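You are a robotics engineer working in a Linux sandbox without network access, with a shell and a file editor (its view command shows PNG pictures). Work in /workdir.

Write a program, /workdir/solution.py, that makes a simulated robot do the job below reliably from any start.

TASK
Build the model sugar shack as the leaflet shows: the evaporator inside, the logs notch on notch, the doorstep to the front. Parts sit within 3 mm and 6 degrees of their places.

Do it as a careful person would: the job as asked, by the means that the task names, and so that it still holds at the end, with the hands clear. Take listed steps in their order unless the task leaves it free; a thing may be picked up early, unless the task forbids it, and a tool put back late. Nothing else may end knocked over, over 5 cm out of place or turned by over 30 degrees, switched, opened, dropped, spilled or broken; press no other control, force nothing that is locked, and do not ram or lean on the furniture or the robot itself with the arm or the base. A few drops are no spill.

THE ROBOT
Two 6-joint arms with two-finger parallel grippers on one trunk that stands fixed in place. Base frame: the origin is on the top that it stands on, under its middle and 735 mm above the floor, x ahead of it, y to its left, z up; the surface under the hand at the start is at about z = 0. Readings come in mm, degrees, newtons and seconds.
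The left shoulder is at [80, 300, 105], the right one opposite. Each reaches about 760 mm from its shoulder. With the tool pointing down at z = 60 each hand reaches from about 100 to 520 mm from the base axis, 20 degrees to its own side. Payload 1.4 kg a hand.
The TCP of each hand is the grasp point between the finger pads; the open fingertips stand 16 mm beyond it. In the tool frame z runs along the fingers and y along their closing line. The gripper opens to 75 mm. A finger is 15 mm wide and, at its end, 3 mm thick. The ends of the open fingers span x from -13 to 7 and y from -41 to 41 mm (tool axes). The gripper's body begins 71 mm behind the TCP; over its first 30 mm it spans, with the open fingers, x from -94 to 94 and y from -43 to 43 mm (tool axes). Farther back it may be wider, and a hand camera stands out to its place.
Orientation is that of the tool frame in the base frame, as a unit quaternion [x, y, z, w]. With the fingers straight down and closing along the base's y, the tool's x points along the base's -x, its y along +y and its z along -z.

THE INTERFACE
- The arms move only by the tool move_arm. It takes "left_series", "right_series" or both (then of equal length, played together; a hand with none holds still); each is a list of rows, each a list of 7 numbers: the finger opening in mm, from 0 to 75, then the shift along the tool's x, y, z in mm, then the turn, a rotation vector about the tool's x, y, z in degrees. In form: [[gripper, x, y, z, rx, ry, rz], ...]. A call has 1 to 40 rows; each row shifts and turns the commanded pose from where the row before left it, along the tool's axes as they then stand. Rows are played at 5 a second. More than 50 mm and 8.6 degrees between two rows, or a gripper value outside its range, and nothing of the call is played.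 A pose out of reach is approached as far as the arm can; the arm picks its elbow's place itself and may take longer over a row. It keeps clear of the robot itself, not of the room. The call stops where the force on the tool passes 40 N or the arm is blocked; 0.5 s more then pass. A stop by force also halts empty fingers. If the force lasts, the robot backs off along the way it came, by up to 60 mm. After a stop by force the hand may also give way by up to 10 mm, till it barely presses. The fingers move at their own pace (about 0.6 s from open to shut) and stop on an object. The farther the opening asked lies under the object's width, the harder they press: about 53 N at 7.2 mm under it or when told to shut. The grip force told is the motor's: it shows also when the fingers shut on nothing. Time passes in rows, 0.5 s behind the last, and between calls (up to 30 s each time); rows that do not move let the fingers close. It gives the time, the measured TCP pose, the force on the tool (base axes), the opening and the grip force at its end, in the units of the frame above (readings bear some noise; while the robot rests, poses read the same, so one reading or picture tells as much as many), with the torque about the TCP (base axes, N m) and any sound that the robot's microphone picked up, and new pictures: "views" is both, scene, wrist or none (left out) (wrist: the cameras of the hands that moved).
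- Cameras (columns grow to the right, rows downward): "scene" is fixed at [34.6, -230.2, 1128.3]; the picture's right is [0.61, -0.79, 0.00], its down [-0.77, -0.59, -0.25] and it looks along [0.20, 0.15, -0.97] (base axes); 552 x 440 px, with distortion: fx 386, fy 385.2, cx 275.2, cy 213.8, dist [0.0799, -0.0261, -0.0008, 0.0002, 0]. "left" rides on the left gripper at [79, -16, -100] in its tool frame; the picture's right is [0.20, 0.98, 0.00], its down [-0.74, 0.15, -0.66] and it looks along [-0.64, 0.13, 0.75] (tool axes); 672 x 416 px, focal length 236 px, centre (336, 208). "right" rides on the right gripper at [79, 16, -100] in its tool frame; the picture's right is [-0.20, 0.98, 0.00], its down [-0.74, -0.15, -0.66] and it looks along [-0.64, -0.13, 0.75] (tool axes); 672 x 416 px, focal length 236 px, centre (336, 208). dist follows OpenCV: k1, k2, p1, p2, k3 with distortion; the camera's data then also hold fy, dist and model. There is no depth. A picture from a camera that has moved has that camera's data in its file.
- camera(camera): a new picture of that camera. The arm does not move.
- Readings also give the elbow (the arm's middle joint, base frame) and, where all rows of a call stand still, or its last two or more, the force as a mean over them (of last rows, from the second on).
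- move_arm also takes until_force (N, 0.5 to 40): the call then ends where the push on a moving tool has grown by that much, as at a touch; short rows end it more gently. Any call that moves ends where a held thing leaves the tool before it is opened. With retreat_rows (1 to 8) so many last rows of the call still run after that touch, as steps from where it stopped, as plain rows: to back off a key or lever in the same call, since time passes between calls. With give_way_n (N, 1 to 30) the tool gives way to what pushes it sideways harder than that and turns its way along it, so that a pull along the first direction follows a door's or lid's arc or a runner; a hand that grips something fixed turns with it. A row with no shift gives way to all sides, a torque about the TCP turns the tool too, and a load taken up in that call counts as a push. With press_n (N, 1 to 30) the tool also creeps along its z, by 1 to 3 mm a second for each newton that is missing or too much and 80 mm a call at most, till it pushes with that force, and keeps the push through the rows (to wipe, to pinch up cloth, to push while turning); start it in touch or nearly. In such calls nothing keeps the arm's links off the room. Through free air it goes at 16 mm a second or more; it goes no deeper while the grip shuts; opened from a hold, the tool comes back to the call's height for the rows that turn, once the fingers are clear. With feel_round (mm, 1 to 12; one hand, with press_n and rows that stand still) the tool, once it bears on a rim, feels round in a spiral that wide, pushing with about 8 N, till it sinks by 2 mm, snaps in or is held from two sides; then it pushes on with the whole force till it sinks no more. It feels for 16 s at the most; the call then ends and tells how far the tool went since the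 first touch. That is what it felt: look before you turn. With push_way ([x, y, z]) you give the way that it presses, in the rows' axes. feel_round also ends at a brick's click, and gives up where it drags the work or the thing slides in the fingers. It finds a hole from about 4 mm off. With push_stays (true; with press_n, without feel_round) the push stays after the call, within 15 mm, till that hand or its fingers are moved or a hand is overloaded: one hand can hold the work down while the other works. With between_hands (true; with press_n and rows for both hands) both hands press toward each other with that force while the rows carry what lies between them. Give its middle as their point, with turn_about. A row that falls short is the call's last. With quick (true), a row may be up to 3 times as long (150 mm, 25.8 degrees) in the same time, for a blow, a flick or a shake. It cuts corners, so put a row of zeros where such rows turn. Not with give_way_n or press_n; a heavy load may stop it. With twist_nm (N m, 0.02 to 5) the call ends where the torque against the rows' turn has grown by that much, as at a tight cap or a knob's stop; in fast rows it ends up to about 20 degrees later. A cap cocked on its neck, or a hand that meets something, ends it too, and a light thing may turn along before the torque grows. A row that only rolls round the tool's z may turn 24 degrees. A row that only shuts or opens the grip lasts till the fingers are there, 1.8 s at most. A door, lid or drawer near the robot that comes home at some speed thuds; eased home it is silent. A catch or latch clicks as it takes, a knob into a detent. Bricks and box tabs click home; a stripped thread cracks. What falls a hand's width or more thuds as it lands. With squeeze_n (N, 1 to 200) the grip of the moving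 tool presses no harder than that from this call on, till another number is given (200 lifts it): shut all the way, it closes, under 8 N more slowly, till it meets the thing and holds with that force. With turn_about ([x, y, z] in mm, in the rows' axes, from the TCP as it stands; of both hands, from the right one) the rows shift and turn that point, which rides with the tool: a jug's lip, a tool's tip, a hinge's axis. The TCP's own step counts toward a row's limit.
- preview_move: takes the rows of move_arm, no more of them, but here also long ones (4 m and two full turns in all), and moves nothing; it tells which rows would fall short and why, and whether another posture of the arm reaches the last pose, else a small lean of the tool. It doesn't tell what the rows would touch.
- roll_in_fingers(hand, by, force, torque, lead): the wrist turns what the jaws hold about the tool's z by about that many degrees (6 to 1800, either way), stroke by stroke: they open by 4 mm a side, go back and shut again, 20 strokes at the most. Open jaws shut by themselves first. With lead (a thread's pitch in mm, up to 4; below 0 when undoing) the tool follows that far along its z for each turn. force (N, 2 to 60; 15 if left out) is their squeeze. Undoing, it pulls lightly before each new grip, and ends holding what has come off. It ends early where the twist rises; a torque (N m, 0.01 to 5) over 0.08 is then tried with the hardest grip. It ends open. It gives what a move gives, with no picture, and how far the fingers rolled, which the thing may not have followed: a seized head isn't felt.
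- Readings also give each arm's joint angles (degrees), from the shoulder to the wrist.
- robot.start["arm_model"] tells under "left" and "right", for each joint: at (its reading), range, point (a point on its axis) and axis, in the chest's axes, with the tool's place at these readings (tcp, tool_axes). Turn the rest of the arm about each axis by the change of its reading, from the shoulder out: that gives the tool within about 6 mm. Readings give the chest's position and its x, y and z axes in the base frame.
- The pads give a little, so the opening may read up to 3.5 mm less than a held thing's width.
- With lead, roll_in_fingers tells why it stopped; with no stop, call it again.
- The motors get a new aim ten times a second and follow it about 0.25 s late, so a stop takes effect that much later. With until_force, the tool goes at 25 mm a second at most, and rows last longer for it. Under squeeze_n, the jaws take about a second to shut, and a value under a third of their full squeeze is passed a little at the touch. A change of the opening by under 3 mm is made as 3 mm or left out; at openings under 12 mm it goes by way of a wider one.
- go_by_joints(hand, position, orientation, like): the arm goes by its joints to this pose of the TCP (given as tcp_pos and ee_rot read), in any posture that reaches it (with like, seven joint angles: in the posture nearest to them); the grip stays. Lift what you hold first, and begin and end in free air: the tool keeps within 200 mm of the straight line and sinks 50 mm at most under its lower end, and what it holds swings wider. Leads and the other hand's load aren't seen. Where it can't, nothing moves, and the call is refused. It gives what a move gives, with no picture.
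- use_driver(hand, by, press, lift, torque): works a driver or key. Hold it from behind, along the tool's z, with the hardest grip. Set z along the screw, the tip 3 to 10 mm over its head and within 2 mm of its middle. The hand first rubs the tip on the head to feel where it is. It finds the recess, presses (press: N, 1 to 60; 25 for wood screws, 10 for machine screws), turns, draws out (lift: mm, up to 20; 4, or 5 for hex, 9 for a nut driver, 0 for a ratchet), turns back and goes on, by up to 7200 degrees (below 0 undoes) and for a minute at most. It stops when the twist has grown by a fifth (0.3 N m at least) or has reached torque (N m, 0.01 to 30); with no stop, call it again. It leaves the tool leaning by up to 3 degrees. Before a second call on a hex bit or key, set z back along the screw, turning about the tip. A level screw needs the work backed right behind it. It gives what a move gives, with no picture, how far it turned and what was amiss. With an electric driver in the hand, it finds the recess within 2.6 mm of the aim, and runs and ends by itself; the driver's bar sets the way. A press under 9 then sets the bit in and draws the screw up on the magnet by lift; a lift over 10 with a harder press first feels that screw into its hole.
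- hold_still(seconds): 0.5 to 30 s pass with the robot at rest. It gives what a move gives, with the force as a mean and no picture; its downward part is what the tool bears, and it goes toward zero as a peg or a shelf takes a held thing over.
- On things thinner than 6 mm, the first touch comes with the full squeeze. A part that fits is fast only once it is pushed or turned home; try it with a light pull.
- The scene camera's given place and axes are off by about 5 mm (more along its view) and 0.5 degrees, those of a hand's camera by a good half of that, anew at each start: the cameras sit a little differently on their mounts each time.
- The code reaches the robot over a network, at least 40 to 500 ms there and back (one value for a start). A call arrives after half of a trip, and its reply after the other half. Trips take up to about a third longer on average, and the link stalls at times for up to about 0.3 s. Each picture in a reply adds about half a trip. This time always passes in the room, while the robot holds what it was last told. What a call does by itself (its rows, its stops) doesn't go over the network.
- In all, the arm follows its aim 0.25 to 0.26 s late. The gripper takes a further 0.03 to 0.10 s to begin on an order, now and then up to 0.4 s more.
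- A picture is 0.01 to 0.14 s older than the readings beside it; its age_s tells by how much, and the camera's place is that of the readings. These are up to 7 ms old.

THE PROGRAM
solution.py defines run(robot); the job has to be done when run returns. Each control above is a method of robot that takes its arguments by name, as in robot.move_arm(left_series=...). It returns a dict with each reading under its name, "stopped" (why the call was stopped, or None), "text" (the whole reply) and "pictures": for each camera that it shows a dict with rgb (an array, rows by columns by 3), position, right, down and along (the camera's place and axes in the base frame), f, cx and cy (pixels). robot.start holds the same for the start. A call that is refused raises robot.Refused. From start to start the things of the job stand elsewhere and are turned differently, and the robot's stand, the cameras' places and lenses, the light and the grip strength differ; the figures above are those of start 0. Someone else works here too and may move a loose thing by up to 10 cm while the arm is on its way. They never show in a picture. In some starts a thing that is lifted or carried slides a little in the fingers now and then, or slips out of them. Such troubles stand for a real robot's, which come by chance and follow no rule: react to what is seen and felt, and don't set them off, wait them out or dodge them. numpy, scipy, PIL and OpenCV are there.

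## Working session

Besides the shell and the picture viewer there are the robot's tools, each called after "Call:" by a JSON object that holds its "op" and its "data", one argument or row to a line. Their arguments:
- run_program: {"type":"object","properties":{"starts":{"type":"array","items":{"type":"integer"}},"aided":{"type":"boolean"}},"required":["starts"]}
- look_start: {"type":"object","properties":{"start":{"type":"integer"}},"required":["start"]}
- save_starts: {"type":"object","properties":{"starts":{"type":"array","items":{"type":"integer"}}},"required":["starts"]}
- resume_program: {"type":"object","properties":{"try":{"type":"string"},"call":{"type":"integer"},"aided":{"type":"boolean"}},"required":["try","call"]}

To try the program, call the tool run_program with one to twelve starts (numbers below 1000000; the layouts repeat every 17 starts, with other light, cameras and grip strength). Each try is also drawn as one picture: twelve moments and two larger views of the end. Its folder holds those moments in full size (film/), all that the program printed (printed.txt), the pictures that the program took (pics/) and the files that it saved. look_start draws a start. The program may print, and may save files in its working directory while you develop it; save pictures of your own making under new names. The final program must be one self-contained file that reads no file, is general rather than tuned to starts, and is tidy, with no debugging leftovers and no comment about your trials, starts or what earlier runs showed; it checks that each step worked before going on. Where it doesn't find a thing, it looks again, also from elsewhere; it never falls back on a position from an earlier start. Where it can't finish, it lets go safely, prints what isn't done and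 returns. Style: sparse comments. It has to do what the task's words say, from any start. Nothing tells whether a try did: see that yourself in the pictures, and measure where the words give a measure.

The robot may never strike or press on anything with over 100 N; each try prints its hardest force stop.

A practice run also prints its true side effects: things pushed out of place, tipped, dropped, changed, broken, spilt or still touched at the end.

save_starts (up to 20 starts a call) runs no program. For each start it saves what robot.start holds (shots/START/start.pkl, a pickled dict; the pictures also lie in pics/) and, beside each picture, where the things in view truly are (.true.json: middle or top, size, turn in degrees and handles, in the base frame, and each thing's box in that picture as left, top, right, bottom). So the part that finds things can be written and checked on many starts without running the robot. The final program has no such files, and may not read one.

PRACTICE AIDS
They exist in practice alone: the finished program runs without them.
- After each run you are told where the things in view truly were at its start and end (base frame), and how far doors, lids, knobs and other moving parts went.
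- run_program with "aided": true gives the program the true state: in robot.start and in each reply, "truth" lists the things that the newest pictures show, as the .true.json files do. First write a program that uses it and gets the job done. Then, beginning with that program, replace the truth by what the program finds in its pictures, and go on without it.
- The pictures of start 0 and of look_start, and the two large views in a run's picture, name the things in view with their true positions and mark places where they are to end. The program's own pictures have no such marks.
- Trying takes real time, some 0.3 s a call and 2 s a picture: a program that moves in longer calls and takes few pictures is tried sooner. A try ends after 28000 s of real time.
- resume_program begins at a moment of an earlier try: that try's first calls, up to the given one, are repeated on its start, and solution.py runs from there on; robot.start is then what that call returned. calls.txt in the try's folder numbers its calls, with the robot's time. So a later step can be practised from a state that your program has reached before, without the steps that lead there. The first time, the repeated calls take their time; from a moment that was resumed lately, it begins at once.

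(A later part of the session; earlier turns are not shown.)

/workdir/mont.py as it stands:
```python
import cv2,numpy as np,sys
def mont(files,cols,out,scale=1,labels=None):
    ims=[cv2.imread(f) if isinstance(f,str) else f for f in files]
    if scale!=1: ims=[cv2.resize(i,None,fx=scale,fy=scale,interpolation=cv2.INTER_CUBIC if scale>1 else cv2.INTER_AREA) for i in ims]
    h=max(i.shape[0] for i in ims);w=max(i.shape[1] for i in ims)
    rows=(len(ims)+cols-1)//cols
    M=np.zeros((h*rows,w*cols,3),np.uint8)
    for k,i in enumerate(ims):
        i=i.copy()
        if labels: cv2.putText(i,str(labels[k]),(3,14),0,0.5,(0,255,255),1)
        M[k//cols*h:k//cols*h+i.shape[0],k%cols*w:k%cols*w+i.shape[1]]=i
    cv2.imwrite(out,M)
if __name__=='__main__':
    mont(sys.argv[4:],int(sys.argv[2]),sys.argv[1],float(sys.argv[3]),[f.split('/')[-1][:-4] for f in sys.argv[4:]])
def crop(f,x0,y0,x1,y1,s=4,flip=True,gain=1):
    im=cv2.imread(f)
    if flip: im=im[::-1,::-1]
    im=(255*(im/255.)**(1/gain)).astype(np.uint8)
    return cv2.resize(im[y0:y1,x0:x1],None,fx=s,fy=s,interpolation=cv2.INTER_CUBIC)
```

```bash
cd /workdir && grep -v "nudge" runs/010_start8/trace.txt | cut -c1-330 | head -40; echo; sed -n '/STEP 0/,/STEP 1/p' runs/010_start0/trace.txt | cut -c1-200
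```

```text
  travel left t3 1 to [370. 295. 234.] q [ 0.  6. 73. 82. 90.  1.] err [ 2.63  0.46 -1.99]
  travel right t6 1 to [ 371. -294.  227.] q [-0.  7. 73. 82. 91. -1.] err [ 2.72  0.47 -5.15]
 SEARCH ['leaflet', 'base', 'roof', 'cupola', 'barrel', 'door', 'gable', 'evaporator', 'chimney', 'long log', 'short log']
  travel left t10 1 to [173. 600. 424.] q [-70. -11.  62.  63.  89.  -0.] err [ 2.56  2.31 -8.69]
  travel right t12 1 to [368. -60. 235.] q [-23.  11.  76.  65. 119. -37.] err [-0.76 -4.43  2.8 ]
  look #1 right call 5 shift [ 0.12 -4.42 -1.81 -0.51 -0.08 -0.26] lea0.98 roo0.91 cup0.85 gab0.91 lon0.92 lon0.96 lon0.91 lon0.94 sho0.93 sho0.90 chi0.95 + ['chimney'] - [] ? []
  travel right t18 1 to [ 486. -353.  254.] q [ 16.  16.  63.  70. 100. -70.] err [-2.46  4.21  3.05]
  look #2 right call 7 shift [-0.06 -1.04  0.57  0.12 -0.25  0.1 ] roo1.00 gab0.90 gab0.92 chi0.92 + [] - [] ? []
  travel right t24 1 to [249. 122. 231.] q [-55.  32.  45.  80. 109. -75.] err [ 2.99 -2.62  2.89]
  look #3 right call 9 shift [-1.74  0.68 -2.06 -0.3   0.05  0.16] cup0.85 lon0.98 lon0.94 lon0.94 lon0.98 sho0.94 sho0.86 sho0.95 sho0.84 sho0.93 bas0.98 doo0.88 eva0.83 lon0.95 lon0.93 sho0.96 + ['base', 'long log', 'long log', 'short log', 'door', 'evaporator'] - [] ? []
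  travel right t28 1 to [189. -64. 229.] q [-48.  -5.  88.  82. 100. -53.] err [2.1  5.57 1.08]
  look #4 right call 11 shift [-0.62  0.18 -0.23 -0.31 -0.22  0.05] lea0.98 bas0.99 doo0.87 gab0.84 eva0.84 lon0.97 lon0.98 lon0.97 lon0.95 lon0.95 lon0.96 sho0.88 sho0.92 sho0.93 sho0.89 sho0.91 sho0.89 bar0.86 + ['barrel'] - [] ? []
       base shift rel tool [-0.52  0.75  0.44  0.32  0.2  -0.08]
  travel right t32 1 to [ 266. -225.  212.] q [ -3. -24. 107.  75. 101. -57.] err [ 1.57 -1.56  0.13]
  look #5 right call 13 shift [ 0.58  0.3   0.05  0.29  0.09 -0.42] lea0.99 roo0.95 bar0.89 doo0.98 gab0.88 gab0.90 eva0.93 chi0.94 bar0.92 + [] - [] ? []
  travel right t38 1 to [ 168. -597.  422.] q [ 70. -12.  62.  63.  91.  -0.] err [ 2.51  5.01 -3.86]
  travel left t43 1 to [404. 386. 216.] q [-37.   7.  94.  74.  50. 102.] err [0.76 3.12 1.06]
  look #6 left call 16 shift [ 0.32  2.94  4.36 -0.25 -1.29 -0.09] lea0.87 bas0.99 cup0.96 doo0.93 eva0.89 lon0.96 lon0.99 lon0.98 lon0.98 lon0.99 lon0.97 sho0.99 sho0.98 sho0.97 sho0.98 sho1.00 + [] - [] ? []
       base shift rel tool [-3.46 -1.61 -2.59  0.29  1.33 -0.13]
  travel left t46 1 to [418. 282. 222.] q [-21.   0. 104.  58.  46. 102.] err [ 2.18  3.29 -3.09]
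  look #7 left call 18 shift [-0.34 -0.25 -0.97  0.18  0.01 -0.11] lea0.95 bas0.98 cup0.97 doo0.99 lon0.98 lon0.97 lon1.00 lon1.00 lon0.95 lon0.99 sho0.99 + [] - [] ? []
       base shift rel tool [ 0.6  -0.87  1.77 -0.19 -0.01  0.1 ]
  travel left t50 1 to [301. 568. 228.] q [-71.   1.  99.  58.  49.  78.] err [ 0.92 -2.7   1.94]
  look #8 left call 20 shift [ 0.69  0.57 -0.9  -0.12  0.09 -0.02] lon0.98 sho1.00 sho0.98 sho0.99 sho1.00 sho0.99 sho0.98 + [] - [] ? []
  travel left t53 1 to [ 84. 590. 278.] q [-99. -19.  95.  73.  80.  99.] err [ 3.03  0.83 -2.14]
  look #9 left call 22 shift [-0.62  0.36 -0.12 -0.1   0.01  0.02] sho0.99 sho0.97 + [] - [] ? []
 searched; missing [] t54 [('lea', 559, 19), ('lon', 377, 257), ('lon', 423, 246), ('cup', 430, 60), ('sho', 326, 366), ('lon', 471, 242), ('sho', 430, 495), ('sho', 449, 432), ('sho', 306, 486), ('sho', 458, 376), ('lon', 518, 238), ('roo', 456, -198), ('gab', 371, -419), ('gab', 571, -329), ('chi', 469, -380), ('bas', 257, 20)
STEP 0 door t54 call 22
 PLAN door left cost 0.2 at [ 229. -171.    0.] grasp [-0.  6. 44.] w 29.6 tilt 20 spot None cpu 0.0
 TROUBLE the left arm finds no free way call 22
STEP 0 door t54 call 22
 PLAN door left cost 0.2 at [ 229. -171.    0.] grasp [-0.  6. 44.] w 29.6 tilt 20 spot None cpu 0.0
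 TROUBLE the left arm finds no free way call 22
STEP 0 door t54 call 22
 PLAN door left cost 0.2 at [ 229. -171.    0.] grasp [-0.  6. 44.] w 29.6 tilt 20 spot None cpu 0.0
 TROUBLE the left arm finds no free way call 22
STEP 0 door t54 call 22
 PLAN door left cost 0.2 at [ 229. -171.    0.] grasp [-0.  6. 44.] w 29.6 tilt 20 spot None cpu 0.0
 TROUBLE the left arm finds no free way call 22
END t54 calls 22 pics 9 cpu 16

STEP 0 door t86 call 36
 PLAN door right cost 0.1 at [ 234. -103.   -0.] grasp [-0.  5. 44.] w 29.6 tilt 10 spot None cpu 0.0
  travel left t90 1 to [170. 603. 424.] q [-70. -12.  64.  62.  90.   0.] err [ 3.32 -0.9  -9.92]
  travel right t95 3 to [238. -98.  86.] q [-48.  -0. 113.  56.  88.  -9.] err [-0.34  2.62  5.69]
  look #17 right call 39 shift [-0.27 -1.82 -0.57 -0.29 -0.01  0.17] bas0.99 roo0.96 doo0.97 gab0.96 eva1.00 lon0.98 lon0.92 lon0.97 sho0.94 sho0.92 + [] - [] ? []
       base shift rel tool [ 0.39  2.18  1.47  0.3  -0.01 -0.18]
   nudge z80.0 err [ 0.6  -1.91 -0.8  -0.09  0.12 -0.01] dq [ 0.36 -0.05  0.24 -0.05  0.08  0.35] lag [ 0.24  0.56  0.5  -0.49 -0.31 -0.46]
   nudge z69.5 err [ 0.5  -1.46 -0.32 -0.27  0.17 -0.21] dq [ 0.25  0.14 -0.07  0.24 -0.05  0.06] lag [-0.47  0.42  0.56 -0.73 -0.16 -0.52]
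   nudge z61.3 err [-0.05  0.89 -0.18  0.01  0.04 -0.21] dq [-0.09  0.16 -0.12 -0.01 -0.01 -0.3 ] lag [-0.38  0.26  0.69 -0.72 -0.2  -0.13]
   nudge z54.9 err [-0.07  0.58 -0.06 -0.01 -0.39 -0.1 ] dq [-0.26 -0.14  0.16 -0.26 -0.35 -0.31] lag [ 0.35  0.41  0.53 -0.46  0.14  0.71]
   nudge z49.9 err [ 0.73 -1.11  0.76  0.12 -0.05  0.13] dq [ 0.28 -0.23  0.07  0.03  0.11  0.4 ] lag [ 0.22  0.64  0.47 -0.49  0.66  0.38]
   nudge z46.0 err [ 0.57 -1.48 -0.57  0.13  0.02  0.04] dq [ 0.35 -0.18  0.33 -0.24  0.17  0.36] lag [-0.59  0.82  0.13 -0.26 -0.14 -0.52]
   nudge z44.0 err [ 0.26 -1.37 -0.72 -0.46  0.35  0.21] dq [ 0.18  0.4  -0.24  0.41  0.01  0.4 ] lag [-0.83  0.42  0.38 -0.67 -0.32 -0.92]
   nudge z44.0 err [-0.46  1.33 -0.55 -0.02  0.08 -0.22] dq [-0.21  0.25 -0.13 -0.03 -0.03 -0.44] lag [-0.62 -0.56  0.51 -0.71 -0.29 -0.55]
   nudge z44.0 err [ 0.23  0.61 -0.69  0.01  0.12 -0.3 ] dq [ 0.02  0.25 -0.09 -0.07  0.04 -0.3 ] lag [-0.18 -0.81  0.6  -0.67 -0.36  0.28]
  grip 19.6 -> 29.0 47.4
   nudge z46.7 err [-0.38 -1.07 -0.57  0.01  0.   -0.02] dq [ 0.09 -0.18  0.33 -0.15  0.02  0.07] lag [-0.25 -0.56 -0.62  0.3  -0.12  0.07]
   nudge z51.4 err [-0.22  1.04 -0.55  0.31 -0.29  0.34] dq [-0.19 -0.22  0.35 -0.57  0.02  0.13] lag [-0.52 -0.34 -0.97  0.87 -0.12 -0.  ]
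   nudge z57.4 err [-0.62 -0.82  0.73  0.01 -0.03  0.32] dq [-0.   -0.29  0.13  0.12  0.04  0.32] lag [-0.05 -0.05 -1.1   0.75 -0.14 -0.2 ]
   nudge z65.2 err [ 0.31 -0.12 -0.01 -0.16  0.18 -0.17] dq [ 0.08  0.25 -0.25  0.25  0.01 -0.09] lag [-0.16 -0.3  -0.85  0.5  -0.12 -0.65]
       held fit m0.95 n163 tool-axes shift [-0.23  0.12 -0.34 -0.49  0.58 -0.03] belief shift [-0.24  0.14 -0.39 -0.3   0.17  0.02]
  look #18 right call 54 shift [ 0.    0.2  -0.46  0.07  0.05  0.2 ] bas0.99 roo0.98 gab0.94 eva1.00 lon0.95 lon0.94 lon1.00 sho0.93 sho0.87 doo0.95 + [] - [] ? []
       base shift rel tool [ 0.78 -0.45  0.31 -0.05 -0.08 -0.16]
 PUT call 54
  travel right t113 1 to [333.  22.  87.] q [-51.  34.  67.  69.  96.  38.] err [ 1.15 -5.24  2.48]
       held fit m0.92 n161 tool-axes shift [ 0.1   0.21 -0.26 -0.06 -0.06  0.22] belief shift [0. 0. 0. 0. 0. 0.]
  look #19 right call 56 shift [ 0.04  0.09 -0.66  0.02  0.29 -0.38] lea0.98 bas0.98 roo0.95 lon0.96 lon0.92 lon0.96 lon0.89 sho1.00 + [] - [] ? []
       base shift rel tool [-0.55 -0.31  0.69 -0.01 -0.27  0.37]
   nudge z84.7 err [ 1.56 -0.36 -0.48 -0.18 -0.2  -0.07] dq [ 0.08  0.21 -0.22  0.03 -0.27  0.05] lag [-0.47  0.98 -1.25  0.7   0.73  0.32]
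   nudge z77.0 err [ 0.84  2.85  4.49  0.33 -0.3   0.39] dq [-0.16  0.22 -1.38  0.72  0.01  0.22] lag [-0.31  0.03  0.86 -0.67  0.8   0.16]
   nudge z70.7 err [-1.69 -1.62 -4.91 -0.28  0.6   0.06] dq [ 0.07  0.1   0.95 -0.43  0.31  0.09] lag [ 0.08 -0.19 -0.09 -0.23  0.49 -0.46]
       held fit m0.95 n164 tool-axes shift [ 1.33  0.46 -0.98 -0.34  1.34  0.1 ] belief shift [0. 0. 0. 0. 0. 0.]
  look #20 right call 60 shift [-0.98  0.71 -0.1  -0.06  0.03  0.18] lea0.95 bas0.95 roo0.94 lon0.93 lon0.98 lon0.86 + [] - [] ? []
       base shift rel tool [ 1.   -0.72  0.19  0.07 -0.01 -0.2 ]
   nudge z69.2 err [-0.85 -0.17 -2.78 -0.01  0.23  0.08] dq [-0.01  0.02  0.59 -0.45  0.18  0.04] lag [ 0.08 -0.32 -1.25  0.05 -0.33 -0.39]
   nudge z69.2 err [ 1.29  0.32  1.18  0.19  0.12 -0.15] dq [ 0.19  0.19 -0.58  0.32  0.21  0.01] lag [-0.13 -0.5  -0.74  0.37 -0.55 -0.36]
   nudge z67.7 err [ 2.37  1.53  1.5   0.14 -0.62  0.01] dq [-0.04  0.13 -0.54 -0.1  -0.4   0.02] lag [-0.55 -0.63  0.53 -0.17 -0.22 -0.37]
   nudge z67.7 err [-1.08  1.15  0.6  -0.02 -0.04  0.07] dq [-0.22  0.04 -0.2   0.14 -0.06 -0.15] lag [-0.37 -0.67  0.73  0.33  0.47 -0.2 ]
   nudge z67.7 err [-0.77 -0.15 -1.41 -0.08  0.28  0.07] dq [-0.01  0.12  0.12  0.01  0.18  0.05] lag [ 0.1  -0.75  0.61 -0.32  0.24 -0.39]
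   nudge z67.7 err [ 0.92 -1.1  -1.2  -0.08  0.22 -0.32] dq [ 0.24  0.17 -0.    0.02  0.11 -0.1 ] lag [-0.14 -0.92 -0.12 -0.34 -0.5  -0.25]
   nudge z67.7 err [-0.89  0.51 -0.74 -0.11  0.18  0.07] dq [-0.11  0.17 -0.12  0.13  0.07 -0.04] lag [-0.5  -1.16 -0.   -0.45 -0.46 -0.3 ]
   nudge z67.7 err [-0.28  0.28 -0.72  0.09  0.23 -0.14] dq [ 0.04  0.1  -0.01 -0.03  0.22 -0.13] lag [-0.08 -1.33  0.73 -0.41 -0.61 -0.21]
   nudge z65.7 err [ 0.48 -0.67  1.3  -0.27 -0.11 -0.35] dq [ 0.01  0.09 -0.42  0.45 -0.31 -0.29] lag [-0.04 -1.42  1.16 -0.86 -0.37 -0.05]
   nudge z63.7 err [ 1.14  0.44  1.3  -0.   -0.4   0.25] dq [-0.05 -0.02 -0.25  0.04 -0.28  0.24] lag [ 0.02 -1.47  1.48 -0.98  0.54  0.24]
   nudge z61.7 err [ 0.17 -0.43  0.79  0.09 -0.    0.17] dq [ 0.07 -0.14  0.05  0.05  0.09  0.23] lag [-0.09 -1.37  1.43 -1.03  0.53 -0.52]
   nudge z59.7 err [-0.94  0.58  0.07  0.23  0.04  0.18] dq [-0.08 -0.21  0.31 -0.25  0.19  0.07] lag [-0.48 -0.44  1.12 -0.77  0.42 -0.67]
   nudge z57.7 err [-0.82  0.9   0.6   0.24 -0.24 -0.11] dq [-0.17 -0.34  0.4  -0.44 -0.07 -0.27] lag [ 0.15  0.06  0.71 -0.33 -0.14 -0.32]
   nudge z55.7 err [-0.1  -0.41  1.8   0.12 -0.06 -0.14] dq [ 0.04 -0.27  0.02  0.1   0.02 -0.1 ] lag [ 0.26  0.4   0.7  -0.44 -0.22  0.31]
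   nudge z55.0 err [ 0.48 -0.28  1.37  0.13 -0.06 -0.14] dq [ 0.09 -0.15 -0.07  0.07  0.02 -0.06] lag [ 0.22  0.55  0.77 -0.52 -0.23  0.28]
  LOWER True err [ 0.48 -0.28  0.67  0.13 -0.06 -0.14]
  grip 47.6 -> 48.0 0.0
   nudge z60.3 err [-0.5   0.25 -0.64 -0.02 -0.    0.2 ] dq [-0.08 -0.01  0.16 -0.13  0.    0.11] lag [ 0.03 -0.4  -0.24  0.33  0.09  0.05]
   nudge z65.3 err [ 0.03  0.41 -0.45 -0.02  0.02  0.08] dq [-0.03  0.12 -0.09 -0.    0.01  0.04] lag [ 0.21 -0.51 -0.15  0.33  0.08  0.11]
   nudge z72.0 err [ 0.1   0.11 -0.93 -0.21  0.    0.07] dq [-0.05  0.23 -0.15  0.1  -0.12  0.04] lag [ 0.22 -0.81  0.    0.23  0.21  0.1 ]
   nudge z80.8 err [-0.59 -1.28 -2.31 -0.36  0.35  0.09] dq [0.06 0.2  0.2  0.12 0.06 0.14] lag [ 0.16 -1.08 -0.2   0.11  0.62 -0.01]
   nudge z92.4 err [ 0.16  0.67 -0.42  0.24  0.14  0.16] dq [ 0.06  0.05  0.   -0.13  0.29  0.18] lag [ 0.14 -1.13 -0.21  0.25  0.39 -0.06]
  look #21 right call 83 shift [-0.49 -0.02  0.33  0.17 -0.1  -0.08] lea0.98 bas0.97 roo1.00 lon0.96 lon0.98 lon0.98 lon0.93 lon0.89 sho0.98 sho1.00 sho0.94 sho0.97 + [] - [] ? []
       base shift rel tool [ 0.06 -0.36 -0.47 -0.16  0.15  0.1 ]
  CHECK True m1.00 n136 share 0.9 [-0.01 -1.53  2.01 -0.07  0.39 -0.29]
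STEP 1 evaporator t138 call 83
```

```bash
cd /workdir && sed -n '/STEP 1/,$p' runs/010_start0/trace.txt | grep -v "nudge\|base shift" | cut -c1-230 | head -70; python3 mont.py view/f.png 2 0.9 runs/010_start0/ov/0{20,21,25,38}.jpg
```

```text
STEP 1 evaporator t138 call 83
 PLAN evaporator right cost 0.4 at [ 381. -228.   -0.] grasp [-4.  0. 33.] w 23.4 tilt 20 spot None cpu 0.0
  travel right t142 3 to [ 383. -230.   62.] q [-10.  11. 106.  54. 107.  69.] err [2.96 1.44 6.43]
  look #22 right call 85 shift [ 0.01 -0.91  0.26  0.06  0.01 -0.16] bas0.97 roo0.98 gab0.99 eva0.94 lon0.96 lon1.00 sho0.83 sho0.91 + [] - [] ? ['long log']
  grip 13.399999999999999 -> 23.0 48.3
       held fit m0.98 n165 tool-axes shift [-0.3   0.21 -0.82  0.16 -0.21 -0.08] belief shift [-0.37  0.08 -0.4   0.1  -0.08 -0.03]
  look #23 right call 96 shift [-0.57 -0.64  0.41 -0.08  0.01 -0.01] bas0.94 roo0.98 gab0.97 lon0.89 lon1.00 sho0.93 eva0.98 + [] - [] ? ['long log']
 PUT call 96
  travel right t162 4 to [334.  79.  73.] q [-55.  40.  61.  65.  74. -52.] err [-0.62  2.19  6.11]
       held fit m0.95 n168 tool-axes shift [-0.37 -0.33  0.73  0.29 -0.31 -0.27] belief shift [0. 0. 0. 0. 0. 0.]
  look #24 right call 98 shift [-0.2   0.68 -0.96 -0.23 -0.09  0.12] lea0.93 bas0.87 roo0.94 gab0.99 gab0.96 lon1.00 lon0.96 lon0.95 lon0.99 lon0.94 sho0.97 + [] - [] ? []
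       held fit m0.96 n169 tool-axes shift [ 0.05 -0.3   0.34  0.22  0.23 -0.17] belief shift [0. 0. 0. 0. 0. 0.]
  look #25 right call 103 shift [-0.57  0.38  0.17  0.09  0.16  0.06] lea0.97 bas0.86 roo0.94 gab0.95 gab1.00 lon0.99 lon0.97 lon0.95 lon0.89 lon0.98 sho0.97 + [] - [] ? []
  LOWER True err [-0.58 -0.3   1.41  0.17  0.13  0.26]
  grip 34.4 -> 34.0 0.1
  look #26 right call 126 shift [-0.08 -0.38  0.04 -0.1  -0.11  0.02] lea0.93 bas0.88 roo0.97 gab0.94 gab0.95 lon0.98 lon0.94 lon0.95 lon0.96 lon0.99 sho0.96 + [] - [] ? []
  CHECK True m0.94 n149 share 1.0 [-1.48 -0.88  2.37 -0.97  0.43 -1.12]
STEP 2 short log t188 call 126
 PLAN short log left cost 0.3 at [324. 429.   9.] grasp [-0.  0. 12.] w 18 tilt 0 spot None cpu 0.5
  travel right t197 4 to [ 160. -599.  427.] q [ 70. -13.  63.  62.  90.  -0.] err [-2.57  3.36 -0.94]
  travel left t201 1 to [328. 429.  48.] q [-23.  16. 105.  58.  91. -14.] err [ 3.64 -0.07  4.55]
  look #27 left call 129 shift [-1.42  0.44 -0.85 -0.23  0.22 -0.04] lea1.00 lon0.95 lon0.93 lon0.94 lon0.98 lon0.88 sho0.96 sho0.94 sho1.00 sho0.96 sho0.96 + [] - [] ? []
  grip 8 -> 16.5 45.7
       held fit m0.97 n212 tool-axes shift [ 0.58  0.18 -0.78  0.   -0.21  0.25] belief shift [ 0.28  0.13 -0.32 -0.03 -0.14  0.14]
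  look #28 left call 141 shift [ 0.6  -0.37  0.15 -0.05  0.02 -0.16] lea1.00 lon0.97 lon0.91 lon0.93 lon0.97 lon0.95 sho0.93 sho0.96 sho0.97 + [] - [] ? []
 PUT call 141
  travel left t218 5 to [286.  77.  70.] q [ 50.  17.  97.  64.  90. -38.] err [ 0.6  -0.02  4.71]
       held fit m0.95 n213 tool-axes shift [ 0.43 -0.15 -1.13  0.29  0.56 -0.12] belief shift [0. 0. 0. 0. 0. 0.]
  look #29 left call 143 shift [-0.26  0.73 -2.36  0.04 -0.18  0.2 ] lea1.00 bas0.90 bar1.00 + [] - [] ? []
       held fit m0.95 n210 tool-axes shift [ 0.4  -0.17 -1.04  0.22  0.48 -0.07] belief shift [0. 0. 0. 0. 0. 0.]
  look #30 left call 147 shift [-0.27  0.39  0.04 -0.1   0.15 -0.07] lea1.00 bas0.92 + [] - [] ? []
  LOWER True err [ 0.35  0.06 -1.79  0.23 -0.16  0.16]
  grip 29 -> 28.5 0.0
  look #31 left call 168 shift [ 0.38 -0.67  0.19  0.04 -0.08 -0.17] lea1.00 bas0.93 bar1.00 + [] - [] ? []
  CHECK True m0.93 n184 share 1.0 [-0.42 -0.11 -0.34 -2.17  0.49  0.38]
STEP 3 short log t241 call 168
 PLAN short log left cost 0.2 at [291. 377.   9.] grasp [-0.  0. 12.] w 18 tilt 0 spot None cpu 0.2
  travel left t245 3 to [293. 379.  49.] q [-14.   5. 118.  56.  91. -20.] err [2.04 2.45 6.02]
  grip 38 -> 37.5 0.1
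  look #32 left call 171 shift [-1.09 -1.03 -0.66 -0.27  0.27 -0.  ] lea1.00 bas0.90 lon0.96 lon0.98 lon0.91 sho1.00 sho0.94 sho0.97 + [] - [] ? []
 TROUBLE the short log does not lie as planned call 171
STEP 3 short log t247 call 171
 PLAN short log left cost 0.2 at [265. 496.   9.] grasp [ 0.  0. 12.] w 18 tilt 0 spot None cpu 0.1
  travel left t250 3 to [267. 497.  50.] q [-38.  12. 109.  58.  91. -34.] err [2.98 0.85 7.  ]
  look #33 left call 173 shift [-0.06  0.62  0.08 -0.12  0.01  0.05] lea1.00 lon0.93 lon0.96 lon0.93 lon0.95 lon0.96 sho0.91 + [] - [] ? []
 TROUBLE the short log does not lie as planned call 173
STEP 3 short log t251 call 173
 PLAN short log left cost 0.3 at [465. 416.   9.] grasp [ 0.  0. 12.] w 18 tilt 0 spot None cpu 0.2
  travel left t254 4 to [465. 417.  54.] q [-14.  45.  58.  75.  91. -11.] err [-0.09  0.88 11.12]
  look #34 left call 175 shift [0.61 0.66 0.66 0.15 0.28 0.09] lea0.87 lon0.99 lon0.94 lon0.95 sho0.95 sho0.97 sho0.94 + [] - [] ? []
  grip 8 -> 16.5 49.1
       held fit m0.97 n210 tool-axes shift [ 0.15  0.14  0.2  -0.03 -0.02  0.22] belief shift [ 0.14  0.07  0.1  -0.04  0.01  0.16]
  look #35 left call 189 shift [ 0.08 -0.87  0.91 -0.2   0.26 -0.1 ] lea1.00 lon0.98 lon1.00 lon0.94 sho0.97 sho0.96 sho0.97 + [] - [] ? []
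 PUT call 189
  travel left t272 4 to [394.  75.  65.] q [ 39.  37.  69.  73.  90. -49.] err [ 1.64  0.56 -1.19]
       held fit m0.97 n207 tool-axes shift [ 0.23 -0.19 -0.77  0.23  0.67 -0.09] belief shift [0. 0. 0. 0. 0. 0.]
  look #36 left call 191 shift [ 0.12  2.1  -1.12 -0.51  0.09  0.02] lea0.90 bas0.85 bar0.97 lon0.85 + [] - [] ? []
       held fit m0.92 n204 tool-axes shift [ 0.19 -0.27 -0.61  0.22  0.68 -0.01] belief shift [0. 0. 0. 0. 0. 0.]
  look #37 left call 196 shift [-0.41 -0.31 -0.26 -0.02  0.06 -0.05] lea1.00 bas0.85 bar0.99 lon0.90 + [] - [] ? []
  LOWER True err [ 0.21 -0.46 -1.02  0.27 -0.11 -0.37]
  grip 29 -> 28.5 0.0
  look #38 left call 216 shift [ 0.07 -0.87  0.47 -0.1  -0.08 -0.19] lea0.87 bas0.89 roo1.00 bar0.99 lon0.85 + [] - [] ? []
  CHECK True m0.92 n184 share 1.0 [ 0.06  0.07 -0.27  1.31 -0.79  0.16]
  travel left t301 1 to [169. 610. 427.] q [-69. -11.  62.  63.  91.  -0.] err [ 3.21  2.08 -6.23]
END t301 calls 217 pics 38 cpu 29
```

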